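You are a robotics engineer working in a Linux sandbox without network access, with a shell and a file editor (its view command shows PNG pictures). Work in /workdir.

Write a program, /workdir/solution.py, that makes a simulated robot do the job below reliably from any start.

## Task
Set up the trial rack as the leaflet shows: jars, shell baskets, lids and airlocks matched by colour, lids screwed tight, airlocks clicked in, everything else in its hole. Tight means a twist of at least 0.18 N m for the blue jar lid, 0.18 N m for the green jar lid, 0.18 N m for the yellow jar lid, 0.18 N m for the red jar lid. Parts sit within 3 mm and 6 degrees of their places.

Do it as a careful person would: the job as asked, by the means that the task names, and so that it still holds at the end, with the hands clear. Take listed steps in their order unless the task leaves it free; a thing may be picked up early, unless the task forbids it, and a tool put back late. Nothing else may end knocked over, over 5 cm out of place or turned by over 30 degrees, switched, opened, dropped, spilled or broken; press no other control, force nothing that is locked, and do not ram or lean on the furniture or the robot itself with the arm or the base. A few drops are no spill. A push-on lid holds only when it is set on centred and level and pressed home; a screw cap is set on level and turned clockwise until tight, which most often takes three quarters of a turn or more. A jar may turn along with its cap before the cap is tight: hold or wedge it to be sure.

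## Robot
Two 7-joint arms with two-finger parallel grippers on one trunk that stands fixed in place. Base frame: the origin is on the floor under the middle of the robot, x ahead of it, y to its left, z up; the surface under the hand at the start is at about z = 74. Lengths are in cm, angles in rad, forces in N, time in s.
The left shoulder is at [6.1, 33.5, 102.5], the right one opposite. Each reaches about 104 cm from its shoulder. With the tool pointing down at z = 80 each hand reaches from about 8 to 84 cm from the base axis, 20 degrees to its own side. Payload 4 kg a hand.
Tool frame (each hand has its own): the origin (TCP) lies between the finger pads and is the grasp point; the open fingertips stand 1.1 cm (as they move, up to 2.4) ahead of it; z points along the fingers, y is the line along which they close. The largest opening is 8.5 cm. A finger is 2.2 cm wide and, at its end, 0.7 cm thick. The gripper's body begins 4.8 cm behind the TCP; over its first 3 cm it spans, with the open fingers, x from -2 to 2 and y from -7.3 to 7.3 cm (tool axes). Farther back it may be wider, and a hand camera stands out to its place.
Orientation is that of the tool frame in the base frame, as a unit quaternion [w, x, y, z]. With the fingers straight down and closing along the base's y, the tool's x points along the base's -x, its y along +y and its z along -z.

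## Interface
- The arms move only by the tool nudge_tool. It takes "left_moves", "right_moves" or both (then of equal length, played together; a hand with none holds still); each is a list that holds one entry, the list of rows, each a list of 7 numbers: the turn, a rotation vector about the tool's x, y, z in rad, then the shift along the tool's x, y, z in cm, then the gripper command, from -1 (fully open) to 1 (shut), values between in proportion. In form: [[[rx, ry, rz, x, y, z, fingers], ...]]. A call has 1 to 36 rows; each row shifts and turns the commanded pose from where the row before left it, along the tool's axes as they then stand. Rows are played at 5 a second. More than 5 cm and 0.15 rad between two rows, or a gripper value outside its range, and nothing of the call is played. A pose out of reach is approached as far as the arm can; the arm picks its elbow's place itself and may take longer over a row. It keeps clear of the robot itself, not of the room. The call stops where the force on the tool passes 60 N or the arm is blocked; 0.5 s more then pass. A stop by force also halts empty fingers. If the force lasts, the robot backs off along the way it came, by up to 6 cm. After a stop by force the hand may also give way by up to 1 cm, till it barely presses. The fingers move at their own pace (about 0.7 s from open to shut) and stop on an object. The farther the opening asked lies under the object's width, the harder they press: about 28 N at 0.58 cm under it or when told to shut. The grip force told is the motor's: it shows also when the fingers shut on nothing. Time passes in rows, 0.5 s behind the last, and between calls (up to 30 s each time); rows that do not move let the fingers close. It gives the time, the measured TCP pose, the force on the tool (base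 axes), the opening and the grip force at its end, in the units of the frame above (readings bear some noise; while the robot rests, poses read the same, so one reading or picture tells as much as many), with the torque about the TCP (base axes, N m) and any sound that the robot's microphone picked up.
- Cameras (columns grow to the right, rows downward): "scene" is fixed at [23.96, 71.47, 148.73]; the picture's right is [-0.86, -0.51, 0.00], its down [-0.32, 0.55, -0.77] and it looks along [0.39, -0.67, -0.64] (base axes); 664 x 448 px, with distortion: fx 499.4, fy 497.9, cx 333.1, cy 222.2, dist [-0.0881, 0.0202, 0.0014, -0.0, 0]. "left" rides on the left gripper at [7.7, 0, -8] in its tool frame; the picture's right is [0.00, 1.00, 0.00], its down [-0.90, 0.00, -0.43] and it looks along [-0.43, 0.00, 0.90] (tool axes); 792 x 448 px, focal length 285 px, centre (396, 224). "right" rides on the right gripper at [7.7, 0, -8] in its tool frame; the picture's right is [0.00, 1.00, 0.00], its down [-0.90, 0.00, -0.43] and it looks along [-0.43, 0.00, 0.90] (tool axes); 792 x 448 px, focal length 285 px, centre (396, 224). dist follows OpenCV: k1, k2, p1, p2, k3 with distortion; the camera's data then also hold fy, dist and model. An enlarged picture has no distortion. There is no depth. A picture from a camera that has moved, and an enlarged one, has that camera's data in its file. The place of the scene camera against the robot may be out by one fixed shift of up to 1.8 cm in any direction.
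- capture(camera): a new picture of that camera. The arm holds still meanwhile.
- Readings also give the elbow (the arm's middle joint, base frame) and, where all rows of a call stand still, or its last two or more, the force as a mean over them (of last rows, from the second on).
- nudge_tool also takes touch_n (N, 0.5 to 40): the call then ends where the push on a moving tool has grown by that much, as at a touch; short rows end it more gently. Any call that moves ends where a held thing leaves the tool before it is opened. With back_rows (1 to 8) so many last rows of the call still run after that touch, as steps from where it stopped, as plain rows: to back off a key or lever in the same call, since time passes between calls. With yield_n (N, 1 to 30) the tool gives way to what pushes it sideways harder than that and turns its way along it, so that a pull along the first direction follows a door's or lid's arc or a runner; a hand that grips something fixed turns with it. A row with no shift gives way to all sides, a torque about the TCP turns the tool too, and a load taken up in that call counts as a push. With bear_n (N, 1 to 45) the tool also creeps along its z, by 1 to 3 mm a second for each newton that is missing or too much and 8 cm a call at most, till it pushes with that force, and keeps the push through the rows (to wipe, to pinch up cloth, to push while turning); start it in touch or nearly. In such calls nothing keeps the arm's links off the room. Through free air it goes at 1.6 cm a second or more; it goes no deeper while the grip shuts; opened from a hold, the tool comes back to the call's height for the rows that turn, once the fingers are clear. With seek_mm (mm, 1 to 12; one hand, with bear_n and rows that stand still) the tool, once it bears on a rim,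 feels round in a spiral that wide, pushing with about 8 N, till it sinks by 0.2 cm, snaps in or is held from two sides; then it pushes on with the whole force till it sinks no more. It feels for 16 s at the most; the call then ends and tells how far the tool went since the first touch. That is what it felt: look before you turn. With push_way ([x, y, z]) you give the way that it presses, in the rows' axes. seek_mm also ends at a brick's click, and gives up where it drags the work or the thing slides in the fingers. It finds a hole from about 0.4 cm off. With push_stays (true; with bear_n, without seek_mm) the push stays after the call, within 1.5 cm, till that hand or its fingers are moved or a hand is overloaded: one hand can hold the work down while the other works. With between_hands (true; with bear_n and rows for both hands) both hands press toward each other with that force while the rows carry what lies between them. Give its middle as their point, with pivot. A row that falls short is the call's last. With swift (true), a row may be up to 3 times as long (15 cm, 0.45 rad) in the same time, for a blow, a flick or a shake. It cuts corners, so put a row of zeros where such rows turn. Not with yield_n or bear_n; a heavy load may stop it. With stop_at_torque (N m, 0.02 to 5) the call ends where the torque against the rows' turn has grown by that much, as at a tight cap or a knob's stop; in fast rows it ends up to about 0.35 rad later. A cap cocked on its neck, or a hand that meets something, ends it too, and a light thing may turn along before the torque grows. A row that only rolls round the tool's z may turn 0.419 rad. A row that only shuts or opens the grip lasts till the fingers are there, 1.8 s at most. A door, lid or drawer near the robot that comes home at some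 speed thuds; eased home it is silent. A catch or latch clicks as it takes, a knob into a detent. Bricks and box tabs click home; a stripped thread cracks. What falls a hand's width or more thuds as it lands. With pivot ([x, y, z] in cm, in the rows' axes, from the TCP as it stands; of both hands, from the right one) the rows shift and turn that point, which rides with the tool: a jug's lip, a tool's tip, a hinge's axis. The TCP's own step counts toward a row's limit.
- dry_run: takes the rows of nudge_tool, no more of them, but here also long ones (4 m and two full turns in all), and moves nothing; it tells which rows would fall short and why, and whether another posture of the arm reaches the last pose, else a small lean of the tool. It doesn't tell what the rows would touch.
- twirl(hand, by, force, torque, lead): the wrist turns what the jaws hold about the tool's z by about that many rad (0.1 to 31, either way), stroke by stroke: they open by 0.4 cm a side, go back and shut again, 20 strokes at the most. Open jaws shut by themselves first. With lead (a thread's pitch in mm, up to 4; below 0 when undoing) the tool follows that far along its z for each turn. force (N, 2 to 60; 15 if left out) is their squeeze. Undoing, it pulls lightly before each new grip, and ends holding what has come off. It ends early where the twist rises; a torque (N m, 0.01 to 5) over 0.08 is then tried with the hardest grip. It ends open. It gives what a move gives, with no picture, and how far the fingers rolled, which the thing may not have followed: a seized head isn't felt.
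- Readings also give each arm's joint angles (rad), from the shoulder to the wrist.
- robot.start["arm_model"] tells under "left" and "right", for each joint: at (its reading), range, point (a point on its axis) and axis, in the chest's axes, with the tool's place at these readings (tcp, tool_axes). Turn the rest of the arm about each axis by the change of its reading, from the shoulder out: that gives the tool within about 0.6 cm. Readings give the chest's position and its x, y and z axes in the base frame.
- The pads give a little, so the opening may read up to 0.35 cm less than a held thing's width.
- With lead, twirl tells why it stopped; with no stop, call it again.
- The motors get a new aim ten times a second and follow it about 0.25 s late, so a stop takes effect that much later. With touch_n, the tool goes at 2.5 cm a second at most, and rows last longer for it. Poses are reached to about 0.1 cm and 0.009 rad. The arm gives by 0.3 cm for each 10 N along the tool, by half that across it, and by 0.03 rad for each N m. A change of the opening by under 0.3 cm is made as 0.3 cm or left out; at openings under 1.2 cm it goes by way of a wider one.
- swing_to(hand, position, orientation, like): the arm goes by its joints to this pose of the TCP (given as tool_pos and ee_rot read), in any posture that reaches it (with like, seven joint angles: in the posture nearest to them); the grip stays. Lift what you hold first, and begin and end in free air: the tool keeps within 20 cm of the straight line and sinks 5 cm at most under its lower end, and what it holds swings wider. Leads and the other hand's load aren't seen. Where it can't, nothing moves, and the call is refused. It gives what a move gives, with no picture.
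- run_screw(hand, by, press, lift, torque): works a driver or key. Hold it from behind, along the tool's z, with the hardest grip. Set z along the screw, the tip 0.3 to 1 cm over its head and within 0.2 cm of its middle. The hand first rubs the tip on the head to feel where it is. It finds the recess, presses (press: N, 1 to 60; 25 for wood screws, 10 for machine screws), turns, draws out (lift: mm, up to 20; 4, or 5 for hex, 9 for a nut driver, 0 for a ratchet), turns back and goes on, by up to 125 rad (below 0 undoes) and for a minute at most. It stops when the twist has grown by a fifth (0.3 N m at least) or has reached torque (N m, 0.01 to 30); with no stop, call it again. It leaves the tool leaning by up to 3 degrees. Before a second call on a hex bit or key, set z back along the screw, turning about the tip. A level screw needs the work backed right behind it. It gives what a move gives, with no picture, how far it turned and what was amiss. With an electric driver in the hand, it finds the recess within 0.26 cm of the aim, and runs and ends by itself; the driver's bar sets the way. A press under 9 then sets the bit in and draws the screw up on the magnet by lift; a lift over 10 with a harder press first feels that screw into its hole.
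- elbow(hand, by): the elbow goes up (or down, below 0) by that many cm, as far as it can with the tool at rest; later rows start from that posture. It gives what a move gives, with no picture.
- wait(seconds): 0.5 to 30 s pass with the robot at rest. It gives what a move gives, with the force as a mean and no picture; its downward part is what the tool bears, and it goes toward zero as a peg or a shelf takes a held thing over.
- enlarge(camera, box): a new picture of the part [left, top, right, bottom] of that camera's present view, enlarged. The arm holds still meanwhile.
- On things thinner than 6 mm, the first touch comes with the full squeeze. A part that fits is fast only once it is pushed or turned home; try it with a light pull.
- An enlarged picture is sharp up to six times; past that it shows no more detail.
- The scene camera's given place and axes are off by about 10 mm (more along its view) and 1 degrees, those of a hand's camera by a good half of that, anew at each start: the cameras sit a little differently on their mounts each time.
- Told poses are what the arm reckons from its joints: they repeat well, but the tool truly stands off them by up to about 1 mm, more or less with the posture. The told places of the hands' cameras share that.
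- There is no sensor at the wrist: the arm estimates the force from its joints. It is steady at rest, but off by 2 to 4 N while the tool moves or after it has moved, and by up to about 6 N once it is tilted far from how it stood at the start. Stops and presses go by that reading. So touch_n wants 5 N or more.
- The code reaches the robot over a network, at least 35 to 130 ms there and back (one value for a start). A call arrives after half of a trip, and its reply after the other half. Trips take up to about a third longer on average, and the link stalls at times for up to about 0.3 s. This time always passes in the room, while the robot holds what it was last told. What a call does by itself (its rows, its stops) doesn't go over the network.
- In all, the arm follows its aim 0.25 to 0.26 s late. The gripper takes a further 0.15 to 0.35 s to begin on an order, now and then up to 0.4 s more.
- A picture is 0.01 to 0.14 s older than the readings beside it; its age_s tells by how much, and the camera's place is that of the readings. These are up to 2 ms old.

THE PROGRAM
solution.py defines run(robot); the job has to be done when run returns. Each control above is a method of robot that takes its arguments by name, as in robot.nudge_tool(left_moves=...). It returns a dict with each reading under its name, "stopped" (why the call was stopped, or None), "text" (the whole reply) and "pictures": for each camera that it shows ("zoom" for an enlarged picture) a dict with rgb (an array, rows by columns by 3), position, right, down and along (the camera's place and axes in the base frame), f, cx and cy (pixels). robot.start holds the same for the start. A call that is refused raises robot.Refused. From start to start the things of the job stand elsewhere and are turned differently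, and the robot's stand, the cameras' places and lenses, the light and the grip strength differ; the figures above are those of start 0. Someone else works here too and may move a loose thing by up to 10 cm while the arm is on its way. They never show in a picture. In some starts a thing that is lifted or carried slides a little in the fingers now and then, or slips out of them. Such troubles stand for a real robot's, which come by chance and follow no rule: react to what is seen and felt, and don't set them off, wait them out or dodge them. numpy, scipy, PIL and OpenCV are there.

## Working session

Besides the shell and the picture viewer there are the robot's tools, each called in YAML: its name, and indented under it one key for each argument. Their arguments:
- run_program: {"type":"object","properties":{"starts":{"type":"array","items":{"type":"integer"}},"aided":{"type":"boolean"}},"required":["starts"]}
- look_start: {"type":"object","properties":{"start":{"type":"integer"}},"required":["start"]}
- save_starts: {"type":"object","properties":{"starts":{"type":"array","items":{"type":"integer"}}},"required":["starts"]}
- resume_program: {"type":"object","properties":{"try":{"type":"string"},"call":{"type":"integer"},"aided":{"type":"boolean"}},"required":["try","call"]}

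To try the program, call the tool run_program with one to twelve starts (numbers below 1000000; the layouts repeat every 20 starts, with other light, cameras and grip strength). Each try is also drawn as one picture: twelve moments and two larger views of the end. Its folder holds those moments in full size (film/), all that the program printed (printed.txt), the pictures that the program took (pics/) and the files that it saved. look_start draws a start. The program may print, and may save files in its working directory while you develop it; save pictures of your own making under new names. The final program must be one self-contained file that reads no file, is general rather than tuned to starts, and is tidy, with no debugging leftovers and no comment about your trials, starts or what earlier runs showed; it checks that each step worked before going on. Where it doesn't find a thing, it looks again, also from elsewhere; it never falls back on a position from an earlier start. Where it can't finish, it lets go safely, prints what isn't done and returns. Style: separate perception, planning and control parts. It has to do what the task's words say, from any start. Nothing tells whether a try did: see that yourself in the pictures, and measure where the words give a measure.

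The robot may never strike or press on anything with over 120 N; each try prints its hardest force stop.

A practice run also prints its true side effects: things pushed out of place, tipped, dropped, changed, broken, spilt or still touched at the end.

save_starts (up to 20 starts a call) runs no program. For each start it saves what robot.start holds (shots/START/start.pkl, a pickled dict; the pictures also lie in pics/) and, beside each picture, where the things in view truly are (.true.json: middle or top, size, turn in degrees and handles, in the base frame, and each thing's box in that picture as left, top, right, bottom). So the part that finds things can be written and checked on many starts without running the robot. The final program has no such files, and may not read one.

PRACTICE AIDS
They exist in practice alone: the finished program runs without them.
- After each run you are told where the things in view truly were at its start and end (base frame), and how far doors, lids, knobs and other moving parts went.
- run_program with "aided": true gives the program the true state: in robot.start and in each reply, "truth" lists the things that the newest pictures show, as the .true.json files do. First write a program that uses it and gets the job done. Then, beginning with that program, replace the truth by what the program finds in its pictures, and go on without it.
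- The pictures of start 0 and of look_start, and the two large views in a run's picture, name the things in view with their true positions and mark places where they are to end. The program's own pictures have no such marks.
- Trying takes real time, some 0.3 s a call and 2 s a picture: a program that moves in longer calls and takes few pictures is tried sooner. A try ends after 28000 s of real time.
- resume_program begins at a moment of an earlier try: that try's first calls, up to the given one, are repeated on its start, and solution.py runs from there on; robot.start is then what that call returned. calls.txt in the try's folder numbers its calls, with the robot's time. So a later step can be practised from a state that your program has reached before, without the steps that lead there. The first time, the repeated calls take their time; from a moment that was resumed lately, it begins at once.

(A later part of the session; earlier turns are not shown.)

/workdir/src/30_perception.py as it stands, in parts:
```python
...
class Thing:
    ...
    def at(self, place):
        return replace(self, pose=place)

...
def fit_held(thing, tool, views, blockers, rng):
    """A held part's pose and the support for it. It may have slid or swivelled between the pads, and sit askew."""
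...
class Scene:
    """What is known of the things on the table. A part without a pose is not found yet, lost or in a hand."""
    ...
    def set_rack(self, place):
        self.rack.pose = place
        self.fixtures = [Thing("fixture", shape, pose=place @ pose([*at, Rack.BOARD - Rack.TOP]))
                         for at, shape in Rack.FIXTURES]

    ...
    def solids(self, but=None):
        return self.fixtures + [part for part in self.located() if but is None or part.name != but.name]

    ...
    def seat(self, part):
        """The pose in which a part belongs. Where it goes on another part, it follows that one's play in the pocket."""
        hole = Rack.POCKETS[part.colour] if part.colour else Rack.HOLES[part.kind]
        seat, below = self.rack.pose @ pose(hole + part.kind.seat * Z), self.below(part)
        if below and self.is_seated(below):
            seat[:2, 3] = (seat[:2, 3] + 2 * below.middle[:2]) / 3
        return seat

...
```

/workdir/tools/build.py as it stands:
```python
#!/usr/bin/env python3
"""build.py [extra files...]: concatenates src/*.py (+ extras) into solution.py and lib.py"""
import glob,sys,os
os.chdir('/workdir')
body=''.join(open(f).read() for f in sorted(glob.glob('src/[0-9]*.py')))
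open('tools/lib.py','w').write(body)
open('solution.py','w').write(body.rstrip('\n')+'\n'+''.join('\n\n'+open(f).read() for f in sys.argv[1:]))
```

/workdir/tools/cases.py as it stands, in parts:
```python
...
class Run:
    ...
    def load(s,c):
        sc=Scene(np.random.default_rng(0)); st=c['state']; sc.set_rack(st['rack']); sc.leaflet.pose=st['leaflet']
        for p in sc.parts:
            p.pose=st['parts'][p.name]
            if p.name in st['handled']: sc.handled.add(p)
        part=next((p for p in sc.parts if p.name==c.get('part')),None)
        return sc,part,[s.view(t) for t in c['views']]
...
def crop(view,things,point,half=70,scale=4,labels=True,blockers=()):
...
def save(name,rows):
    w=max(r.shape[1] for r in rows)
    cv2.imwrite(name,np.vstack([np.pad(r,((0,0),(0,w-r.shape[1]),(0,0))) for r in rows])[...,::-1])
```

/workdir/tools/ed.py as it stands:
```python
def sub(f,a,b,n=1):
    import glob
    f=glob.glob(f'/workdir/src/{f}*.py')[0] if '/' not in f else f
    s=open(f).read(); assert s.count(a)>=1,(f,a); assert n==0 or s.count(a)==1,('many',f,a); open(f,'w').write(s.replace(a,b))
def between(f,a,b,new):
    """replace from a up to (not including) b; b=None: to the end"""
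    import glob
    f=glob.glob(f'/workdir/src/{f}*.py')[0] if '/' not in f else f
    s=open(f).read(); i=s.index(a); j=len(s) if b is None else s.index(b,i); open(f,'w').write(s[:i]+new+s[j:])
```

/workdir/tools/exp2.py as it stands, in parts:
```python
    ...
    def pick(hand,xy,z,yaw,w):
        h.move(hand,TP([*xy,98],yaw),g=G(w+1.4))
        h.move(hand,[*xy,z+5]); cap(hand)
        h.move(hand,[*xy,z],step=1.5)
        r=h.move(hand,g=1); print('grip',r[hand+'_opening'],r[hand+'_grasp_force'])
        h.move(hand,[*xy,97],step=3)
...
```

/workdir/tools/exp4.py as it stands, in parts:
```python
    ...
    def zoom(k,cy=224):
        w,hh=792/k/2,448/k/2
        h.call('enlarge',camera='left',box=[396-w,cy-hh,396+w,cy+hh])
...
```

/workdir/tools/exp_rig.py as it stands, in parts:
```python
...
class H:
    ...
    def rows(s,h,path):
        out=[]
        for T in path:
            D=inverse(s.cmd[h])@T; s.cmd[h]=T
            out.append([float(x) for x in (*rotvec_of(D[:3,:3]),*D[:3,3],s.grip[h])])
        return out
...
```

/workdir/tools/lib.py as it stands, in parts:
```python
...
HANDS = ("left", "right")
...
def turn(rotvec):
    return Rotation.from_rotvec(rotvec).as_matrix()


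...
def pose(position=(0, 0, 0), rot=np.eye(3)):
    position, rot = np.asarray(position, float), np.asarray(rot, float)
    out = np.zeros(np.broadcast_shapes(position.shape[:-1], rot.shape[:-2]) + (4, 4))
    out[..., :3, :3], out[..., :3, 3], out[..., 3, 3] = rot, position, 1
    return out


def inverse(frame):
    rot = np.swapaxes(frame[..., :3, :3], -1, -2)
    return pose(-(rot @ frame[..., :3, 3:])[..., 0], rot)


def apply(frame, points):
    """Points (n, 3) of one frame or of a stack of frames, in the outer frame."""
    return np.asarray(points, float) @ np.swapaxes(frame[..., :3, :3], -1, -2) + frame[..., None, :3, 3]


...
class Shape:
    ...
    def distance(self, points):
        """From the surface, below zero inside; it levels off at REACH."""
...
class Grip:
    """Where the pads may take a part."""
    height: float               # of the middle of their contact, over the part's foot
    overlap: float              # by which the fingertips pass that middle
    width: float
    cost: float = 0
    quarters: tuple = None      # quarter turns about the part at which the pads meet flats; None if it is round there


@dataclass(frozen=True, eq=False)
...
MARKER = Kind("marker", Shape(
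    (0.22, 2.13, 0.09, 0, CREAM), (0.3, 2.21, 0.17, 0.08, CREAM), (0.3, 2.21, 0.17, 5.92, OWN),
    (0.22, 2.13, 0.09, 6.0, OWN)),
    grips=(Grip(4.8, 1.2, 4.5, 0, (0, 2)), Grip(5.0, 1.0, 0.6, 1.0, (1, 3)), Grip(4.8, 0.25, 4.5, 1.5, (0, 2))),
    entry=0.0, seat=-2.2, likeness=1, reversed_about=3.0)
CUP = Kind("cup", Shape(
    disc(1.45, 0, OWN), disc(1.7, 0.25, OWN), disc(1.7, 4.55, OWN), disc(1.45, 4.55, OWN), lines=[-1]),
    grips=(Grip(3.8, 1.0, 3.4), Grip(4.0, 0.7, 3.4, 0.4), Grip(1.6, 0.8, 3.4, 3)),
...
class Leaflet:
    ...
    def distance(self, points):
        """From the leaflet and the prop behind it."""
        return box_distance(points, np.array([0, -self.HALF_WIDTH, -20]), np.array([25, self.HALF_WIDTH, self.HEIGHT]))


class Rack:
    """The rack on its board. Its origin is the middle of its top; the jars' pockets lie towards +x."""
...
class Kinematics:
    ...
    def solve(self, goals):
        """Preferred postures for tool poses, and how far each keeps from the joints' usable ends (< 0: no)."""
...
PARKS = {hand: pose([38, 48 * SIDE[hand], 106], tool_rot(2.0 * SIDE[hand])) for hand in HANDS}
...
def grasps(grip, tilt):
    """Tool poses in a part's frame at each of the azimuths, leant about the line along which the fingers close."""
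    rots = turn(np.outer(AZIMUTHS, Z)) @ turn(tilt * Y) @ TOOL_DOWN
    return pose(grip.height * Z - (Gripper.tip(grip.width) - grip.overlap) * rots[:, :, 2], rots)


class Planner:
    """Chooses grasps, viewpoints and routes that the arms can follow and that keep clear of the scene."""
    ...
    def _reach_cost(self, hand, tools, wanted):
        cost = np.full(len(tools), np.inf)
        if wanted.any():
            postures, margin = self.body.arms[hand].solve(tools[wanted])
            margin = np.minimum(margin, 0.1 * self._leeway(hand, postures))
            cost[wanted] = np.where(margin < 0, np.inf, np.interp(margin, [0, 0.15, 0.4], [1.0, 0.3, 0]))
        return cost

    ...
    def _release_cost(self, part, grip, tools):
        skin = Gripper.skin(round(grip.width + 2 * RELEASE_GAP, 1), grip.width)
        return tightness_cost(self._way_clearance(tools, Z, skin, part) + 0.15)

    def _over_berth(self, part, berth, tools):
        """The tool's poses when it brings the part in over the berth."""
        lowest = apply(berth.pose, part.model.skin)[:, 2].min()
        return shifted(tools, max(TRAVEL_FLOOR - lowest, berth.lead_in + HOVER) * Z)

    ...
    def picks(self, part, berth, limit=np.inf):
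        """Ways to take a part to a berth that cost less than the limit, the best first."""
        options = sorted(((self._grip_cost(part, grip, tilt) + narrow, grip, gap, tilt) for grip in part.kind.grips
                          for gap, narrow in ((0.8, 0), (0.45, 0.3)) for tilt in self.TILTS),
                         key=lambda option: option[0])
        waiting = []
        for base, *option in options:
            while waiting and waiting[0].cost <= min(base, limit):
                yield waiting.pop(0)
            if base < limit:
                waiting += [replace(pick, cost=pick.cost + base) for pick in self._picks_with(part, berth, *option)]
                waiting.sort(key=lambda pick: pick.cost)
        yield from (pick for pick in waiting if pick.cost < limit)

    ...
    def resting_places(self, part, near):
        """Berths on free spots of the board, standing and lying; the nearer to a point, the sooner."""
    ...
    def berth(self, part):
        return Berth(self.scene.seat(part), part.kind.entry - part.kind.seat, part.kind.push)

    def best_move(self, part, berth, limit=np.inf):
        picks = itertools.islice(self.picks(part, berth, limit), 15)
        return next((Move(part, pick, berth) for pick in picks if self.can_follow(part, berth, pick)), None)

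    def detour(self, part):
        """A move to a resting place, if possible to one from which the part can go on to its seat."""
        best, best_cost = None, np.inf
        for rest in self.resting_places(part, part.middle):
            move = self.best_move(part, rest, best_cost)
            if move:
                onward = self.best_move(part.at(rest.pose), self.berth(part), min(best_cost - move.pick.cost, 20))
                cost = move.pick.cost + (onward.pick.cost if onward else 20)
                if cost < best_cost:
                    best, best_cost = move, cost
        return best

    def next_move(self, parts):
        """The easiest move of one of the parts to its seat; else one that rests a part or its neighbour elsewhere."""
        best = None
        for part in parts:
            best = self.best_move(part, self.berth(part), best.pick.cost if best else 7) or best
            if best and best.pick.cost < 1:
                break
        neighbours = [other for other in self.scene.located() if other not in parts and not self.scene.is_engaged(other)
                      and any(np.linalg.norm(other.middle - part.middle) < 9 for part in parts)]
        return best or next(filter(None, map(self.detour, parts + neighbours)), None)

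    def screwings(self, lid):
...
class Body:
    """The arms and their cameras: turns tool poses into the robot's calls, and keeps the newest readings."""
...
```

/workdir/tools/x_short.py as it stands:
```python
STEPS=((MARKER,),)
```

```bash
cd /workdir/tools && cat > t_flat.py <<'E'
from cases import *
import sys,time
class R:
    def __init__(s,st): s.start=st
def setup(d):
    fs=sorted(glob.glob(f'/workdir/runs/{d}/state_*.pkl'),key=lambda f:int(f.split('_')[-1][:-4]))
    sts=[pickle.load(open(f,'rb')) for f in fs]
    st=[s for s in sts if 'marker' not in s['handled']][-1]
    start=pickle.load(open('/workdir/shots/0/start.pkl','rb')); start['arm_model']=st['arm_model']
    sc=Scene(np.random.default_rng(0)); sc.set_rack(st['rack']); sc.leaflet.pose=st['leaflet']
    for p in sc.parts: p.pose=st['parts'][p.name]
    b=Body(R(start))
    for h in HANDS: b.tools[h]=PARKS[h]; b.joints[h]=b.arms[h].solve(PARKS[h])[0][0]; b.asked[h]=1.4
    return sc,b,Planner(sc,b),next(p for p in sc.parts if p.kind is MARKER)
if __name__=='__main__':
  for d in sorted(os.path.basename(x) for x in glob.glob('/workdir/runs/021_start*')):
    sc,b,pl,m=setup(d); berth=pl.berth(m); s=f"{d} rack {sc.rack.pose[:2,3]}"
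    for t in (30,40,50,62,75):
        g=Grip(4.8,-0.6,4.5,0,(0,2)); best=[]
        fr=[f for tt in (t,-t) for f in grasps(g,np.radians(tt))[[0,12]] if f[0,2]>0]
        rel=berth.pose@np.array(fr); c=pl._release_cost(m,g,rel)
        s+=f" | {t}:"+' '.join('%.1f'%(c+pl._reach_cost(h,pl._over_berth(m,berth,rel),np.ones(2,bool)))[k] for h in HANDS for k in (0,1))
    print(s)
E
./py t_flat.py
```

```text
021_start69 rack [48.95 -0.08] | 30:0.0 0.0 0.2 0.2 | 40:0.2 0.2 0.7 0.7 | 50:inf inf inf inf | 62:inf inf inf inf | 75:inf inf inf inf
021_start74 rack [58.93 -0.1 ] | 30:0.0 0.0 0.0 0.0 | 40:0.0 0.0 0.1 0.1 | 50:0.0 0.0 0.4 0.4 | 62:0.0 0.0 1.0 1.0 | 75:0.2 inf inf inf
021_start80 rack [58.93 -4.98] | 30:0.0 0.0 0.0 0.0 | 40:0.0 0.0 0.2 0.2 | 50:0.0 0.0 0.8 0.8 | 62:0.0 0.0 inf inf | 75:0.0 inf inf inf
021_start81 rack [58.91  0.07] | 30:0.0 0.0 0.0 0.0 | 40:0.0 0.0 0.1 0.1 | 50:0.0 0.0 0.4 0.4 | 62:0.0 0.0 1.0 1.0 | 75:0.2 inf inf inf
021_start82 rack [59.05 -5.09] | 30:0.0 0.0 0.0 0.0 | 40:0.0 0.0 0.2 0.2 | 50:0.0 0.0 0.8 0.8 | 62:0.0 0.0 inf inf | 75:0.0 inf inf inf
021_start83 rack [58.99  0.03] | 30:0.0 0.0 0.0 0.0 | 40:0.0 0.0 0.1 0.1 | 50:0.0 0.0 0.4 0.4 | 62:0.0 0.0 1.0 1.0 | 75:0.2 inf inf inf
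021_start84 rack [53.89  5.  ] | 30:0.0 0.0 0.0 0.0 | 40:0.0 0.0 0.2 0.2 | 50:0.3 0.3 0.3 0.3 | 62:inf inf inf inf | 75:inf inf inf inf
021_start88 rack [53.98  9.94] | 30:0.0 0.0 0.0 0.0 | 40:0.0 0.0 0.0 0.0 | 50:0.7 0.7 0.7 0.7 | 62:inf inf inf inf | 75:inf inf inf inf
021_start92 rack [54. 10.] | 30:0.0 0.0 0.0 0.0 | 40:0.0 0.0 0.0 0.0 | 50:0.7 0.7 0.7 0.7 | 62:inf inf inf inf | 75:inf inf inf inf
021_start93 rack [54.    5.11] | 30:0.0 0.0 0.0 0.0 | 40:0.0 0.0 0.1 0.1 | 50:0.3 0.3 0.3 0.3 | 62:inf inf inf inf | 75:inf inf inf inf
021_start96 rack [ 48.97 -10.02] | 30:0.3 0.3 0.7 0.7 | 40:0.2 0.2 inf inf | 50:0.2 0.2 inf inf | 62:0.1 0.1 inf inf | 75:0.3 inf inf inf
021_start98 rack [68.95 -4.95] | 30:0.0 0.0 0.0 0.0 | 40:0.0 0.0 0.0 0.0 | 50:0.0 0.0 0.1 0.1 | 62:0.0 0.0 0.3 0.3 | 75:0.0 inf inf inf
```

```bash
cd /workdir && cat > /tmp/e3.py <<'E'
import sys; sys.path.insert(0,'/workdir/tools')
from ed import *
sub('20','''None if it is round there
''','''None if it is round there
    tilt: float = None          # the only tilt of the tool, either way, at which the pads meet the part; None if any
''')
sub('20','''Grip(4.8, 0.25, 4.5, 1.5, (0, 2))),
''','''Grip(4.8, 0.25, 4.5, 1.5, (0, 2)),
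           Grip(3.8, -0.5, 4.5, 1.0, (0, 2), np.pi / 4)),           # the last two take it where it lies flat
''')
sub('50','''                          for gap, narrow in ((0.8, 0), (0.45, 0.3)) for tilt in self.TILTS),
''','''                          for gap, narrow in ((0.8, 0), (0.45, 0.3))
                          for tilt in ((grip.tilt, -grip.tilt) if grip.tilt else self.TILTS)),
''')
E
python3 /tmp/e3.py; python3 tools/build.py; cd tools; cat > t_flat2.py <<'E'
from t_flat import *
rng=np.random.default_rng(1)
for d in ['021_start69','021_start80','021_start88','021_start96','021_start98']:
    sc,b,pl,m=setup(d); s=d+'\n'
    for k in range(7):
        while True:
            local=np.array([rng.uniform(-20,6),rng.uniform(-30,30),Rack.BOARD-Rack.TOP+0.3]); spot=apply(sc.rack.pose,[local])[0]
            yaw=rng.uniform(-np.pi,np.pi); rot=turn(yaw*Z)@turn(np.pi/2*Y); m.pose=pose(spot-rot@m.model.middle,rot)
            pts=apply(m.pose,m.model.skin)
            if min(o.model.distance(apply(inverse(o.pose),pts)).min() for o in sc.solids(m))>0.1: break
        s+=f"  {local[:2].round()} {np.degrees(yaw):.0f}:"; t=time.time()
        for hop in range(3):
            mv=pl.next_move([m])
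            if not mv: s+=' NONE'; break
            s+=f" {mv.part.name[:3]} {mv.pick.hand[0]} c{mv.pick.cost:.1f} t{np.degrees(mv.pick.tilt):.0f} "+('SEAT' if mv.berth.lead_in else f"rest{apply(inverse(sc.rack.pose),[mv.berth.pose[:3,3]])[0,:2].round()}{mv.berth.pose[:3,2].round(1)}")
            if mv.berth.lead_in: break
            mv.part.pose=mv.berth.pose
        s+=f" {time.time()-t:.0f}s\n"
    print(s,end='')
E
./py t_flat2.py
```

```text
021_start69
  [-7. 27.] -128: NONE 3s
  [-19.  15.] 14: mar r c10.0 t75 rest[-16.  26.][0. 0. 1.] mar l c1.1 t0 SEAT 11s
  [-11.  17.] -71: cup l c0.0 t0 rest[ 4. 28.][0. 0. 1.] NONE 11s
  [ -8. -22.] -35: mar r c4.4 t45 rest[-12. -29.][0. 1. 0.] mar l c6.4 t45 SEAT 13s
  [-15. -14.] 90: mar l c5.8 t-45 SEAT 0s
  [-13. -20.] 169: mar r c7.4 t90 rest[-16. -25.][0. 1. 0.] mar l c6.1 t-45 SEAT 12s
  [ -7. -23.] 44: mar l c8.5 t-90 rest[-16. -17.][0. 1. 0.] mar l c6.0 t-45 SEAT 13s
021_start80
  [-16.  19.] 66: mar l c4.0 t45 SEAT 0s
  [-15. -25.] 128: mar r c4.9 t45 SEAT 0s
  [ 2. 23.] -10: mar l c7.3 t90 rest[-6. 31.][0. 1. 0.] mar l c4.0 t45 SEAT 11s
  [-13. -30.] 52: mar r c6.8 t90 rest[-12. -33.][0. 1. 0.] mar r c4.5 t45 SEAT 11s
  [  5. -21.] -6: NONE 2s
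  [-19.  10.] 151: cup l c0.0 t0 rest[-16.  22.][0. 0. 1.] mar r c5.5 t-45 rest[ -8. -25.][-0. -1.  0.] mar r c4.6 t-45 SEAT 16s
  [ 1. 23.] 58: mar l c4.1 t45 SEAT 0s
021_start88
  [-14.  16.] -104: mar r c5.3 t-45 SEAT 0s
  [  2. -26.] 117: mar r c6.8 t90 rest[  4. -30.][-0.7  0.7  0. ] mar r c4.3 t-45 SEAT 12s
  [-20. -14.] -28: mar r c4.1 t-45 SEAT 0s
  [-11.   3.] -109: NONE 3s
  [-18. -15.] 95: mar r c4.7 t45 SEAT 0s
  [ -2. -22.] -45: mar r c4.2 t45 SEAT 0s
  [-17. -18.] -78: mar r c4.3 t-45 SEAT 0s
021_start96
  [-12. -11.] 28: mar r c8.9 t90 rest[-14.  25.][0. 1. 0.] mar l c4.7 t-45 SEAT 12s
  [  2. -23.] 84: mar r c12.0 t-105 rest[-14. -27.][0. 1. 0.] mar l c6.5 t-45 SEAT 11s
  [-15.  29.] 93: mar l c4.9 t-45 SEAT 0s
  [-7. 28.] -77: mar l c7.1 t90 rest[ 4. 21.][0. 1. 0.] mar l c4.2 t-45 SEAT 13s
  [  4. -29.] -71: mar r c7.4 t90 rest[-16. -17.][0. 1. 0.] mar l c5.2 t-45 SEAT 11s
  [-17. -17.] 22: mar r c7.4 t90 rest[-16. -17.][0. 1. 0.] mar l c5.2 t-45 SEAT 13s
  [-13.  17.] -90: cup l c0.0 t0 rest[ 4. 28.][0. 0. 1.] mar l c11.8 t105 rest[-8. 39.][-0. -1.  0.] mar l c4.2 t45 SEAT 19s
021_start98
  [-18.  28.] 14: mar l c7.5 t90 rest[-16. -14.][0. 0. 1.] mar r c0.3 t-10 SEAT 9s
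  [-19. -19.] 63: mar l c5.2 t-45 SEAT 0s
  [-19. -20.] -111: mar r c4.1 t-45 SEAT 0s
  [ 2. 26.] -172: mar l c4.2 t45 SEAT 0s
  [-13. -24.] 87: mar r c4.2 t-45 SEAT 0s
  [-10. -29.] -151: mar r c4.4 t45 SEAT 0s
  [-14.  -5.] -13: mar r c7.4 t90 rest[-14.  26.][0. 0. 1.] mar l c0.8 t-20 SEAT 10s
```

```bash
cd /workdir && cat > /tmp/e4.py <<'E'
import sys; sys.path.insert(0,'/workdir/tools')
from ed import *
between('20','    grips=(Grip(4.8, 1.2, 4.5, 0, (0, 2))','    entry=0.0, seat=-2.2, likeness=1','''    grips=(Grip(4.8, 1.2, 4.5, 0, (0, 2)), Grip(5.0, 1.0, 0.6, 1.0, (1, 3)),
           Grip(3.8, -0.5, 4.5, 0.5, (0, 2), np.pi / 4),                    # this and the rest take it lying flat
           Grip(4.8, 0.25, 4.5, 1.5, (0, 2)), Grip(3.0, 0.25, 4.5, 1.8, (0, 2)), Grip(1.0, 0.25, 4.5, 2, (0, 2))),
''')
between('50','    def detour(','        for rest in self.resting_places','''    def detour(self, part, best=None):
        """A move to a resting place, if possible to one from which the part can go on to its seat. A given move to
        the seat is kept if it is easier than that."""
        best_cost = best.pick.cost if best else np.inf
''')
sub('50','''        return best or next(filter(None, map(self.detour, parts + neighbours)), None)
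''','''        awkward = (self.detour(part, self.best_move(part, self.berth(part))) for part in parts)
        return best or next(filter(None, itertools.chain(awkward, map(self.detour, neighbours))), None)
''')
E
python3 /tmp/e4.py; python3 tools/build.py; cd tools; ./py t_flat2.py
```

```text
021_start69
  [-7. 27.] -128: mar l c7.5 t90 rest[ 4. 21.][0. 1. 0.] mar l c4.1 t-45 SEAT 19s
  [-19.  15.] 14: mar r c10.0 t75 rest[-16.  26.][0. 0. 1.] mar l c1.1 t0 SEAT 22s
  [-11.  17.] -71: mar l c7.7 t90 rest[ 4. 25.][0. 1. 0.] mar l c4.1 t45 SEAT 23s
  [ -8. -22.] -35: mar r c3.9 t45 rest[-12. -29.][0. 1. 0.] mar l c5.9 t45 SEAT 19s
  [-15. -14.] 90: mar l c5.3 t-45 SEAT 0s
  [-13. -20.] 169: mar l c11.7 t75 rest[  0. -28.][0. 0. 1.] mar r c0.5 t-10 SEAT 20s
  [ -7. -23.] 44: mar r c7.3 t90 rest[-16. -17.][0. 1. 0.] mar l c5.5 t-45 SEAT 22s
021_start80
  [-16.  19.] 66: mar l c3.5 t45 SEAT 0s
  [-15. -25.] 128: mar r c4.4 t45 SEAT 0s
  [ 2. 23.] -10: mar l c8.5 t90 SEAT 21s
  [-13. -30.] 52: mar r c6.8 t90 rest[-12. -33.][0. 1. 0.] mar r c4.0 t45 SEAT 21s
  [  5. -21.] -6: NONE 6s
  [-19.  10.] 151: cup l c0.0 t0 rest[-16.  22.][0. 0. 1.] mar l c8.9 t75 SEAT 25s
  [ 1. 23.] 58: mar l c3.6 t45 SEAT 0s
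021_start88
  [-14.  16.] -104: mar r c4.8 t-45 SEAT 0s
  [  2. -26.] 117: mar r c6.8 t90 rest[  4. -30.][-0.7  0.7  0. ] mar r c3.8 t-45 SEAT 26s
  [-20. -14.] -28: mar r c3.6 t-45 SEAT 1s
  [-11.   3.] -109: NONE 10s
  [-18. -15.] 95: mar r c4.2 t45 SEAT 0s
  [ -2. -22.] -45: mar r c3.7 t45 SEAT 0s
  [-17. -18.] -78: mar r c3.8 t-45 SEAT 0s
021_start96
  [-12. -11.] 28: mar l c11.4 t90 SEAT 23s
  [  2. -23.] 84: mar r c7.4 t-90 rest[-14.  31.][-0. -1.  0.] mar l c3.8 t45 SEAT 22s
  [-15.  29.] 93: mar l c4.4 t-45 SEAT 0s
  [-7. 28.] -77: mar l c7.1 t90 rest[ 4. 21.][0. 1. 0.] mar l c3.7 t-45 SEAT 26s
  [  4. -29.] -71: mar r c7.4 t90 rest[-16. -17.][0. 1. 0.] mar l c4.7 t-45 SEAT 21s
  [-17. -17.] 22: mar r c7.4 t90 rest[-16. -17.][0. 1. 0.] mar l c4.7 t-45 SEAT 19s
  [-13.  17.] -90: cup l c0.0 t0 rest[ 4. 28.][0. 0. 1.] mar l c7.1 t90 rest[-8. 39.][-0. -1.  0.] mar l c3.7 t45 SEAT 31s
021_start98
  [-18.  28.] 14: mar l c7.5 t90 rest[-16. -14.][0. 0. 1.] mar r c0.3 t-10 SEAT 16s
  [-19. -19.] 63: mar l c4.7 t-45 SEAT 0s
  [-19. -20.] -111: mar r c3.6 t-45 SEAT 0s
  [ 2. 26.] -172: mar l c3.7 t45 SEAT 0s
  [-13. -24.] 87: mar r c3.7 t-45 SEAT 0s
  [-10. -29.] -151: mar r c3.9 t45 SEAT 0s
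  [-14.  -5.] -13: mar r c7.4 t90 rest[-14.  26.][0. 0. 1.] mar l c0.8 t-20 SEAT 20s
```

```bash
cd /workdir && cat > /tmp/e5.py <<'E'
import sys; sys.path.insert(0,'/workdir/tools')
from ed import *
between('50','    def detour(','    def next_move(','''    def detour(self, part, direct=None):
        """A move to a resting place, if possible to one from which the part can go on to its seat. A direct move
        that is given is kept, unless there is a resting place from which the way is easier."""
        best, best_cost, limit = direct, np.inf, direct.pick.cost - 1 if direct else 20
        for rest in self.resting_places(part, part.middle):
            move = self.best_move(part, rest, best_cost)
            if move:
                onward = self.best_move(part.at(rest.pose), self.berth(part), min(best_cost - move.pick.cost, limit))
                cost = move.pick.cost + (onward.pick.cost if onward else 20)
                if cost < best_cost and (onward or not direct):
                    best, best_cost = move, cost
        return best

''')
E
python3 /tmp/e5.py; python3 tools/build.py tools/dev.py tools/x_marker.py tools/x_short.py; cd tools; ./py t_flat2.py | grep -c SEAT;  cd ..; cat > tools/mk.sh <<'E'
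#!/bin/bash
# condensed marker log of runs
for d in "$@"; do echo "== $d"; grep -v "anchor\|  call\|rack moved\|calibrate" /workdir/runs/$d/dev.txt | sed -n '/LAY/,$p' | sed -E 's/ +/ /g; s/ over inf//; s/in tool \[[^]]*\]//; s/share ([0-9.]+) \[[^]]*\]/sh \1/; s/marker //g; s/ yaw-?[0-9.]+//g; s/^\[([0-9]+) [0-9]+s\]/\1/' | cut -c1-170; done
E
chmod +x tools/mk.sh
```

```text
33
```

run_program:
  starts: [3,6,9,14]
  aided: true

```text
start 3: the program ran to its end; ended at 276 s after 128 calls; force stops 0; side effects: none; picture: runs/027_start3/film.png
truly, at the start (base frame, cm): blue trial jar middle [63.0, -23.0, 78.9], turned -90.0 degrees; blue shell basket middle [53.3, 43.1, 78.5], turned 43.0 degrees; green trial jar middle [63.0, 23.0, 78.9], turned -90.0 degrees; green shell basket middle [55.0, -31.0, 78.5], turned -90.0 degrees; yellow trial jar middle [66.5, 30.4, 78.9], turned 55.0 degrees; yellow shell basket middle [53.4, -22.0, 78.5], turned 138.0 degrees; red trial jar middle [67.4, -32.8, 78.9], turned -156.0 degrees; red shell basket middle [55.0, 31.0, 78.5], turned -90.0 degrees; small vinegar bottle middle [40.1, -8.9, 79.6], turned -8.0 degrees; small pink funnel middle [37.2, 9.1, 77.8], turned -9.0 degrees; dosing cup middle [48.3, -1.2, 77.2], turned 81.0 degrees; batch marker middle [44.0, 4.0, 77.9], turned -90.0 degrees; blue jar lid middle [45.4, 26.8, 76.8], turned -178.0 degrees; blue airlock middle [76.3, -42.9, 75.4], turned -87.0 degrees; green jar lid middle [38.0, -27.9, 76.8], turned 106.0 degrees; green airlock middle [70.1, 39.3, 77.1], turned 85.0 degrees
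truly, at the end (base frame, cm): blue trial jar middle [63.0, -23.0, 78.9], turned -90.0 degrees; blue shell basket middle [53.3, 43.1, 78.5], turned 43.0 degrees; green trial jar middle [63.0, 23.0, 78.9], turned -90.0 degrees; green shell basket middle [55.0, -31.0, 78.5], turned -90.0 degrees; yellow trial jar middle [66.5, 30.4, 78.9], turned 55.0 degrees; yellow shell basket middle [53.4, -22.0, 78.5], turned 138.0 degrees; red trial jar middle [67.4, -32.8, 78.9], turned -156.0 degrees; red shell basket middle [55.0, 31.0, 78.5], turned -90.0 degrees; small vinegar bottle middle [40.1, -8.9, 79.6], turned -7.0 degrees; small pink funnel middle [37.2, 9.1, 77.8], turned -9.0 degrees; dosing cup middle [48.3, -1.2, 77.2], turned 81.0 degrees; batch marker middle [54.5, -12.5, 78.7], turned -90.0 degrees; blue airlock middle [76.3, -42.9, 75.4], turned -87.0 degrees; green jar lid middle [38.0, -27.9, 76.8], turned 106.0 degrees; green airlock middle [70.1, 39.3, 77.1], turned 85.0 degrees; yellow jar lid middle [46.0, -31.0, 76.8], turned -90.0 degrees
Looking again: the marker did not stay where it was put.
Not done: blue jar, green jar, yellow jar, red jar, blue basket, green basket, yellow basket, red basket, blue lid, green lid, yellow lid, red lid, blue airlock, green airlock, yellow airlock, red airlock, funnel, bottle, cup.

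start 6: the program ran to its end; ended at 302 s after 142 calls; force stops 0; side effects: none; picture: runs/027_start6/film.png
truly, at the start (base frame, cm): blue trial jar middle [63.0, -28.0, 78.9], turned -90.0 degrees; blue shell basket middle [56.9, 44.5, 76.0], turned -4.0 degrees; green trial jar middle [63.0, 18.0, 78.9], turned -90.0 degrees; green shell basket middle [52.3, -37.3, 78.5], turned 16.0 degrees; yellow trial jar middle [64.3, 27.1, 78.9], turned 32.0 degrees; yellow shell basket middle [54.5, -28.0, 78.5], turned -90.0 degrees; red trial jar middle [63.0, -36.0, 78.9], turned -90.0 degrees; red shell basket middle [53.0, 27.3, 78.5], turned 127.0 degrees; small vinegar bottle middle [37.2, -23.1, 79.6], turned 77.0 degrees; small pink funnel middle [44.0, -9.0, 77.8], turned -90.0 degrees; dosing cup middle [40.0, -1.9, 77.2], turned -77.0 degrees; batch marker middle [44.0, -1.0, 77.9], turned -90.0 degrees; blue jar lid middle [41.8, 27.7, 76.8], turned -87.0 degrees; blue airlock middle [60.2, -41.7, 78.0], turned -3.0 degrees; green jar lid middle [46.3, -23.5, 76.8], turned 157.0 degrees; green airlock middle [66.8, 38.5, 78.0], turned 119.0 degrees
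truly, at the end (base frame, cm): blue trial jar middle [63.0, -28.0, 78.9], turned -90.0 degrees; blue shell basket middle [56.9, 44.5, 76.0], turned -4.0 degrees; green trial jar middle [63.0, 18.0, 78.9], turned -90.0 degrees; green shell basket middle [52.3, -37.3, 78.5], turned 16.0 degrees; yellow trial jar middle [64.3, 27.1, 78.9], turned 32.0 degrees; yellow shell basket middle [54.5, -28.0, 78.5], turned -90.0 degrees; red trial jar middle [63.0, -36.0, 78.9], turned -90.0 degrees; red shell basket middle [53.0, 27.3, 78.5], turned 127.0 degrees; small vinegar bottle middle [37.2, -23.1, 79.6], turned 77.0 degrees; small pink funnel middle [44.0, -9.0, 77.8], turned -90.0 degrees; dosing cup middle [40.0, -1.9, 77.2], turned -77.0 degrees; batch marker middle [54.5, -17.6, 78.7], turned -90.0 degrees; blue jar lid middle [41.8, 27.7, 76.8], turned -87.0 degrees; blue airlock middle [60.2, -41.7, 78.0], turned -3.0 degrees; green jar lid middle [46.3, -23.5, 76.8], turned 157.0 degrees; green airlock middle [66.8, 38.5, 78.0], turned 119.0 degrees
Looking again: the marker did not stay where it was put.
Not done: blue jar, green jar, yellow jar, red jar, blue basket, green basket, yellow basket, red basket, blue lid, green lid, yellow lid, red lid, blue airlock, green airlock, yellow airlock, red airlock, funnel, bottle, cup.

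start 9: the program ran to its end; ended at 414 s after 167 calls; force stops 0; side effects: none; picture: runs/027_start9/film.png
truly, at the start (base frame, cm): blue trial jar middle [56.8, -23.9, 78.9], turned -75.0 degrees; blue shell basket middle [41.5, 40.3, 78.5], turned -84.0 degrees; green trial jar middle [50.5, 22.3, 78.9], turned -64.0 degrees; green shell basket middle [45.0, -31.0, 78.5], turned -90.0 degrees; yellow trial jar middle [53.0, 31.0, 78.9], turned -90.0 degrees; yellow shell basket middle [45.6, -22.6, 78.5], turned -44.0 degrees; red trial jar middle [58.8, -32.8, 78.9], turned -81.0 degrees; red shell basket middle [41.2, 34.1, 78.5], turned 176.0 degrees; small vinegar bottle middle [39.3, -40.0, 79.6], turned 78.0 degrees; small pink funnel middle [31.8, -7.6, 77.8], turned -122.0 degrees; dosing cup middle [38.1, 16.5, 77.2], turned -109.0 degrees; batch marker middle [34.0, 4.0, 77.9], turned -90.0 degrees; blue jar lid middle [32.1, 33.8, 76.8], turned -43.0 degrees; blue airlock middle [56.3, -43.4, 78.0], turned 100.0 degrees; green jar lid middle [32.2, -23.2, 76.8], turned -136.0 degrees; green airlock middle [54.3, 37.6, 78.0], turned 56.0 degrees
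truly, at the end (base frame, cm): blue trial jar middle [56.8, -23.9, 78.9], turned -75.0 degrees; blue shell basket middle [41.5, 40.3, 78.5], turned -84.0 degrees; green trial jar middle [50.5, 22.3, 78.9], turned -64.0 degrees; green shell basket middle [45.0, -31.0, 78.5], turned -90.0 degrees; yellow trial jar middle [53.0, 31.0, 78.9], turned -90.0 degrees; yellow shell basket middle [45.6, -22.6, 78.5], turned -44.0 degrees; red shell basket middle [41.2, 34.1, 78.5], turned 176.0 degrees; small vinegar bottle middle [39.3, -40.0, 79.6], turned 78.0 degrees; small pink funnel middle [37.0, -25.1, 76.5], turned -169.0 degrees; dosing cup middle [38.1, 16.5, 77.2], turned -109.0 degrees; batch marker middle [44.6, -12.4, 78.7], turned -90.0 degrees; blue jar lid middle [32.1, 33.8, 76.8], turned -43.0 degrees; blue airlock middle [56.3, -43.4, 78.0], turned 100.0 degrees; green jar lid middle [33.0, 12.1, 76.8], turned -138.0 degrees; green airlock middle [54.3, 37.6, 78.0], turned 56.0 degrees; yellow jar lid middle [32.6, -32.2, 76.8], turned -114.0 degrees
Looking again: the marker did not stay where it was put.
Not done: blue jar, green jar, yellow jar, red jar, blue basket, green basket, yellow basket, red basket, blue lid, green lid, yellow lid, red lid, blue airlock, green airlock, yellow airlock, red airlock, funnel, bottle, cup.

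start 14: the program ran to its end; ended at 495 s after 256 calls; force stops 0; side effects: none; picture: runs/027_start14/film.png
truly, at the start (base frame, cm): blue trial jar middle [63.2, -22.1, 78.9], turned 19.0 degrees; blue shell basket middle [49.9, 39.3, 78.5], turned -5.0 degrees; green trial jar middle [63.0, 23.0, 78.9], turned -90.0 degrees; green shell basket middle [55.0, -31.0, 78.5], turned -90.0 degrees; yellow trial jar middle [63.0, 31.0, 78.9], turned -90.0 degrees; yellow shell basket middle [49.6, -23.7, 78.5], turned -68.0 degrees; red trial jar middle [65.8, -32.6, 78.9], turned 155.0 degrees; red shell basket middle [49.7, 30.5, 78.5], turned 145.0 degrees; small vinegar bottle middle [40.3, -19.7, 79.6], turned 117.0 degrees; small pink funnel middle [37.3, -4.3, 77.8], turned 89.0 degrees; dosing cup middle [37.5, 4.4, 77.2], turned 135.0 degrees; batch marker middle [44.0, 4.0, 77.9], turned -90.0 degrees; blue jar lid middle [40.5, 32.8, 76.8], turned -136.0 degrees; blue airlock middle [67.6, -52.5, 75.4], turned -173.0 degrees; green jar lid middle [35.8, -29.0, 76.6], turned -95.0 degrees; green airlock middle [67.6, 42.6, 78.0], turned -99.0 degrees
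truly, at the end (base frame, cm): blue trial jar middle [63.2, -22.1, 78.9], turned 19.0 degrees; blue shell basket middle [49.9, 39.3, 78.5], turned -5.0 degrees; green trial jar middle [63.0, 23.0, 78.9], turned -90.0 degrees; green shell basket middle [55.0, -31.0, 78.5], turned -90.0 degrees; yellow trial jar middle [63.0, 31.0, 78.9], turned -90.0 degrees; yellow shell basket middle [49.6, -23.7, 78.5], turned -68.0 degrees; red trial jar middle [65.8, -32.6, 78.9], turned 155.0 degrees; red shell basket middle [49.7, 30.5, 78.5], turned 145.0 degrees; small vinegar bottle middle [40.3, -19.7, 79.6], turned 117.0 degrees; small pink funnel middle [37.3, -4.3, 77.8], turned 89.0 degrees; dosing cup middle [37.5, 4.4, 77.2], turned 135.0 degrees; batch marker middle [54.7, -12.6, 78.7], turned -90.0 degrees; blue jar lid middle [40.5, 32.8, 76.8], turned -136.0 degrees; blue airlock middle [67.6, -52.5, 75.4], turned -173.0 degrees; green jar lid middle [35.8, -29.0, 76.6], turned -95.0 degrees; green airlock middle [67.6, 42.6, 78.0], turned -99.0 degrees
Looking again: the marker did not stay where it was put.
Looking again: the marker did not go in.
Not done: blue jar, green jar, yellow jar, red jar, blue basket, green basket, yellow basket, red basket, blue lid, green lid, yellow lid, red lid, blue airlock, green airlock, yellow airlock, red airlock, funnel, bottle, cup.
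```

```bash
cd /workdir && tools/mk.sh 027_start3 027_start6 027_start14; tools/mk.sh 027_start9 | grep "MOVE\|MISH\|touch\|took"; python3 - <<'E'
import cv2,numpy as np,glob
ims=[]
for s in (3,6,9,14):
    fs=sorted(glob.glob(f'/workdir/runs/027_start{s}/pics/*zoom.png'),key=lambda f:int(f.split('/')[-1].split('_')[0]))
    ims.append(cv2.resize(cv2.imread(fs[-1]),(600,340)))
cv2.imwrite('/tmp/m.png',np.vstack([np.hstack(ims[:2]),np.hstack(ims[2:])]))
E
```

```text
== 027_start3
38 LAY [ 48.94 -20.04 74.94] 163.60304257184922
40 refit 1 sup 0.81 n60 sh 1.00 [43.95 3.99 77.97] tilt0.0 truth[44. 4. 77.9] tilt0
43 took 4.48
45 held 1 sup 0.70  [ 47.93 -19.72 79.61] tilt18.4 truth[ 47.9 -19.7 79.6] tilt20
47 touch gap -0.01
50 refit 1 sup 0.51 n66 sh 0.25 None truth[ 45.8 -19.2 75.2] tilt90
79 update 3s 12 missing [] found ['[ 45.78 -19.19 75.45] tilt89.9 truth[ 45.8 -19.2 75.2] tilt90']
79 MOVE 0.5s ('[ 45.78 -19.19 75.45] tilt89.9 truth[ 45.8 -19.2 75.2] tilt90', 'left', 'cost 6.5 tilt 45', 3.8, 5.4, 'seat')
81 refit 1 sup 0.89 n83 sh 1.00 [ 45.85 -19.16 75.38] tilt86.1 truth[ 45.8 -19.2 75.2] tilt90
84 took 4.48
88 held 2 sup 0.79  [ 54.79 -12.49 83.18] tilt3.1 truth[ 54.8 -12.5 83.1] tilt3
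91 held 2 sup 0.81  [ 54.57 -12.46 82.95] tilt0.8 truth[ 54.6 -12.5 82.8] tilt1
93 touch gap 0.09
97 refit 2 sup 0.86 n89 sh 0.95 [ 54.47 -12.46 78.78] tilt1.5 truth[ 54.5 -12.5 78.7] tilt0 over 0.02
128 update 2s 12 missing [] found []
128 END cpu 26
== 027_start6
36 LAY [43.66 21.21 74.93] 350.12740765547136
38 refit 1 sup 0.92 n60 sh 1.00 [44.03 -1.07 77.92] tilt0.0 truth[44. -1. 77.9] tilt0
41 took 4.54
43 held 1 sup 0.77  [44.99 21.06 80. ] tilt18.8 truth[44.9 21. 79.8] tilt20
45 touch gap 0.24
48 refit 1 sup 0.55 n67 sh 0.17 None truth[46.7 20.5 75.2] tilt90
79 update 3s 12 missing [] found ['[46.81 20.55 75.21] tilt91.5 truth[46.7 20.5 75.2] tilt90']
79 MOVE 8.2s ('[46.81 20.55 75.21] tilt91.5 truth[46.7 20.5 75.2] tilt90', 'left', 'cost 8.7 tilt 90', 3.0, 6.1, 'REST [51.17 23.14 75.23] [-0.71 -0.71 0. ]')
81 refit 1 sup 0.90 n92 sh 1.00 [46.69 20.51 75.27] tilt86.0 truth[46.7 20.5 75.2] tilt90
84 took 4.46
86 held 1 sup 0.89  [49.11 21.08 77.15] tilt90.3 truth[49. 20.9 77. ] tilt94
88 touch gap 0.26
91 refit 1 sup 0.90 n90 sh 1.00 [49.08 20.98 75.27] tilt85.8 truth[48.9 20.8 75.2] tilt90
94 MOVE 0.4s ('[49.08 20.98 75.27] tilt85.8 truth[48.9 20.8 75.2] tilt90', 'left', 'cost 2.8 tilt 45', 3.8, 6.1, 'seat')
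96 refit 1 sup 0.82 n78 sh 1.00 [49.09 20.96 75.37] tilt86.0 truth[48.9 20.8 75.2] tilt90
99 took 4.46
103 held 2 sup 0.88  [ 54.54 -17.53 83.1 ] tilt3.1 truth[ 54.6 -17.5 83. ] tilt3
106 held 2 sup 0.86  [ 54.57 -17.56 82.87] tilt0.1 truth[ 54.6 -17.5 82.8] tilt1
108 touch gap 0.05
112 refit 2 sup 0.93 n84 sh 1.00 [ 54.54 -17.55 78.68] tilt0.5 truth[ 54.5 -17.6 78.7] tilt0 over -0.01
142 update 2s 12 missing [] found []
142 END cpu 34
== 027_start14
38 LAY [ 47.58 -13.39 74.95] 162.55857484548693
40 refit 1 sup 0.85 n58 sh 1.00 [44. 4.02 77.96] tilt0.0 truth[44. 4. 77.9] tilt0
43 took 4.49
45 held 1 sup 0.63  [ 46.38 -13.09 79.6 ] tilt14.9 truth[ 46.4 -13.1 79.7] tilt20
47 held 1 sup 0.61  [ 46.52 -13.04 79.84] tilt20.0 truth[ 46.6 -13.1 79.9] tilt25
49 touch gap -0.21
52 refit 1 sup 0.35 n71 sh 0.17 None truth[ 44.6 -12.4 75.2] tilt90
83 update 3s 12 missing [] found ['[ 44.61 -12.45 75.41] tilt89.7 truth[ 44.6 -12.4 75.2] tilt90']
83 MOVE 14.6s ('[ 44.61 -12.45 75.41] tilt89.7 truth[ 44.6 -12.4 75.2] tilt90', 'right', 'cost 9.1 tilt 90', 1.0, 5.4, 'REST [42.97 11.03 75.24] [0. 1. 0.]')
85 refit 1 sup 0.96 n100 sh 1.00 [ 44.65 -12.44 75.32] tilt87.1 truth[ 44.6 -12.4 75.2] tilt90
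88 took 4.49
90 held 1 sup 0.80  [42.86 14.14 77.29] tilt90.8 truth[42.9 14.1 77.2] tilt92
92 touch gap -0.06
95 refit 1 sup 0.83 n99 sh 1.00 [42.99 14.05 75.37] tilt89.2 truth[43. 14. 75.2] tilt90
98 MOVE 0.3s ('[42.99 14.05 75.37] tilt89.2 truth[43. 14. 75.2] tilt90', 'left', 'cost 3.1 tilt 45', 3.8, 6.1, 'seat')
100 refit 1 sup 0.87 n104 sh 1.00 [42.98 14.06 75.31] tilt88.9 truth[43. 14. 75.2] tilt90
103 took 4.49
107 held 2 sup 0.51  [ 54.69 -12.45 82.59] tilt1.7 truth[ 55.7 -12.3 82.7] tilt19
109 touch gap 1.99
112 held 2 sup 0.53  [ 54.56 -12.36 82.88] tilt1.0 truth[ 55.7 -12.3 83.1] tilt22
114 touch gap 1.85
117 touch gap 1.84
120 touch gap 1.88
123 touch gap 1.78
126 touch gap 1.74
129 touch gap 1.71
132 touch gap 1.69
135 touch gap 1.63
138 touch gap 1.59
141 held 2 sup 0.45  [ 54.54 -12.4 83.1 ] tilt2.3 truth[ 56.1 -12.4 83.4] tilt30
143 touch gap 1.55
145 bear 14.0 {'seek_mm': 3} gap -1.51
148 held 2 sup 0.45  [ 54.46 -12.54 82.71] tilt2.6 truth[ 57. -12.5 84.4] tilt68
150 touch gap -1.37
153 held 2 sup 0.43  [ 54.27 -12.44 82.94] tilt9.8 truth[ 57.1 -12.4 84.7] tilt71
155 touch gap -1.42
158 held 2 sup 0.48  [ 54.35 -12.58 82.94] tilt12.2 truth[ 57. -12.5 84.7] tilt71
160 touch gap -1.42
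161 MISHAP the did not go in
165 held 1 sup 0.68  [41.7 12.32 75.27] tilt59.6 truth[41.6 12.4 77. ] tilt51
167 held 1 sup 0.75  [56.48 36.38 79.68] tilt8.0 truth[55.7 36.2 80.2] tilt13
169 held 1 sup 0.76  [56.97 36.02 79.9 ] tilt0.7 truth[56.3 35.9 80.5] tilt5
171 touch gap -0.62
174 refit 1 sup 0.94 n75 sh 1.00 [56.38 35.92 78.03] tilt0.6 truth[56.5 35.9 77.9] tilt0
208 update 2s 12 missing [] found []
208 MOVE 0.1s ('[56.38 35.92 78.03] tilt0.6 truth[56.5 35.9 77.9] tilt0', 'left', 'cost 0.0 tilt 0', 4.8, 6.1, 'seat')
210 refit 1 sup 0.83 n77 sh 1.00 [56.5 35.95 78.03] tilt0.6 truth[56.5 35.9 77.9] tilt0
213 took 4.49
217 held 2 sup 0.76  [ 54.53 -12.5 82.22] tilt0.8 truth[ 54.5 -12.5 82.2] tilt0
220 held 2 sup 0.72  [ 54.65 -12.48 82.97] tilt1.0 truth[ 54.6 -12.5 82.9] tilt1
222 touch gap -0.02
226 refit 2 sup 0.90 n111 sh 0.95 [ 54.63 -12.57 78.81] tilt0.3 truth[ 54.7 -12.6 78.7] tilt0 over 0.06
256 update 2s 12 missing [] found []
256 END cpu 49
41 took 4.48
45 touch gap 0.03
77 MOVE 13.1s ('green lid [ 32.27 -23.2 76.76] tilt0.0 truth[ 32.2 -23.2 76.8] tilt0', 'right', 'cost 0.3 tilt 0', 2.0, 7.0, 'REST [33.01 12.06 74.9 ] [0. 0. 1.]')
82 took 5.32
86 touch gap -0.11
90 MOVE 29.1s ('funnel [31.83 -7.6 77.76] tilt0.0 truth[31.8 -7.6 77.8] tilt0', 'right', 'cost 1.9 tilt 50', 5.25, 6.8, 'REST [ 37.06 -26.84 77.46] [0. 1. 0.]')
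95 took 5.2
99 touch gap -0.12
103 MOVE 9.1s ('[ 30.29 -15.54 75.19] tilt90.4 truth[ 30.3 -15.6 75.2] tilt90', 'right', 'cost 8.6 tilt 90', 4.8, 6.1, 'REST [ 33.04 -16.94 75.17] [0. 1. 0.]')
108 took 4.52
114 touch gap 0.19
120 MOVE 0.4s ('[ 33.05 -13.8 75.23] tilt85.8 truth[ 33. -13.7 75.2] tilt90', 'left', 'cost 4.4 tilt 45', 3.8, 6.1, 'seat')
125 took 4.48
131 touch gap 0.01
```

View /tmp/m.png

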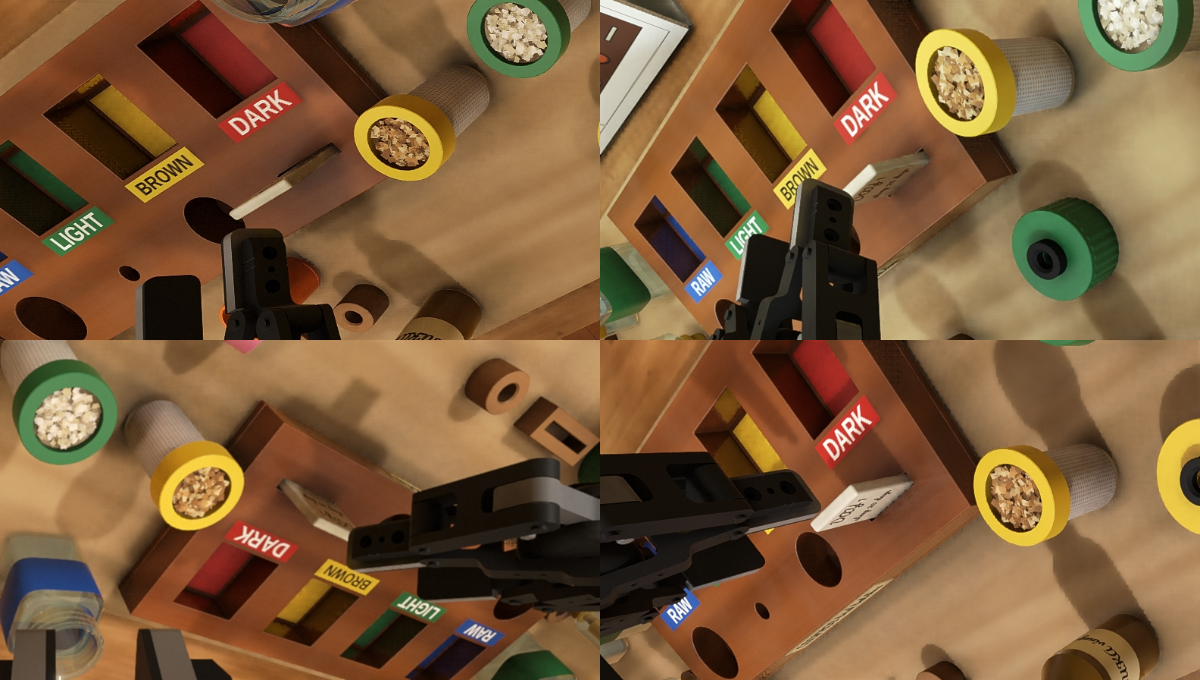

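```bash
cd /workdir/tools && cat b_held.py | head -50; cat > t_sw.py <<'E'
from cases import *
r=Run('027_start14'); rows=[]
for n in (107,141,148):
    c=r.at(n,'held'); sc,p,V=r.load(c); th=p.at(c['pose'])
    place,sup=fit_held(th,c['tool'],V,sc.solids(),sc.rng)
    rows.append(np.hstack([crop(v,[p.at(place)],p.at(place).middle,half=120,scale=1.5,labels=False) for v in V]))
save('/tmp/m.png',rows)
E
./py t_sw.py
```

```text
"""benchmark of fit_held against the logged truth"""
from cases import *
from collections import defaultdict
err=defaultdict(list); rings=defaultdict(list)
for d in sys.argv[1:]:
    R=Run(d)
    for c in R.cases:
        if c['kind']!='held' or len(c['views'])<2: continue
        sc,part,V=R.load(c); t=c['truth'].get(tname(part)); V[0]=V[0].variant(V[0].all_labels)
        pl,sup=fit_held(part.at(c['pose']),c['tool'],V,sc.solids(),sc.rng); th=part.at(pl)
        for v in V:
            e=visible_edges(th,v,sc.solids())
            if len(e.points):
                o=trace_edges(e,v,3)[1]*np.linalg.norm(e.points-v.eye,axis=1)/v.focal; loc=apply(inverse(pl),e.points); ring=np.abs(unit(e.along)@pl[:3,2])<0.1
                for oo,l,r,i in zip(o,loc,ring,unit(e.inward)@pl[:3,:3]):
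                    if np.isfinite(oo): rings[part.kind.name,('ring %.2f r%.1f'%(l[2],np.hypot(*l[:2])*(part.kind not in(JAR,MARKER))) + ' in z%+.0f'%i[2]) if r else 'side %.0f'%l[2]].append(oo)
        if t and t['tilt']<170:
            e=np.r_[th.middle-t['centre'],np.degrees(angle_between(pl[:3,2],Z))-t['tilt'],sup]; err[part.kind.name].append(e)
            if np.abs(e[:2]).max()>0.14 or abs(e[3])>1.6 or sup<0.65: print(d,c['n'],part.name,e)
for k,e in err.items(): e=np.array(e); print(k,len(e),'mean',e.mean(0),'std',e.std(0))
if os.environ.get('RINGS'):
  for k in sorted(rings):
    if len(rings[k])>60: print(k,len(rings[k]),'%.3f +- %.3f'%(np.median(rings[k]),np.std(rings[k])))
```

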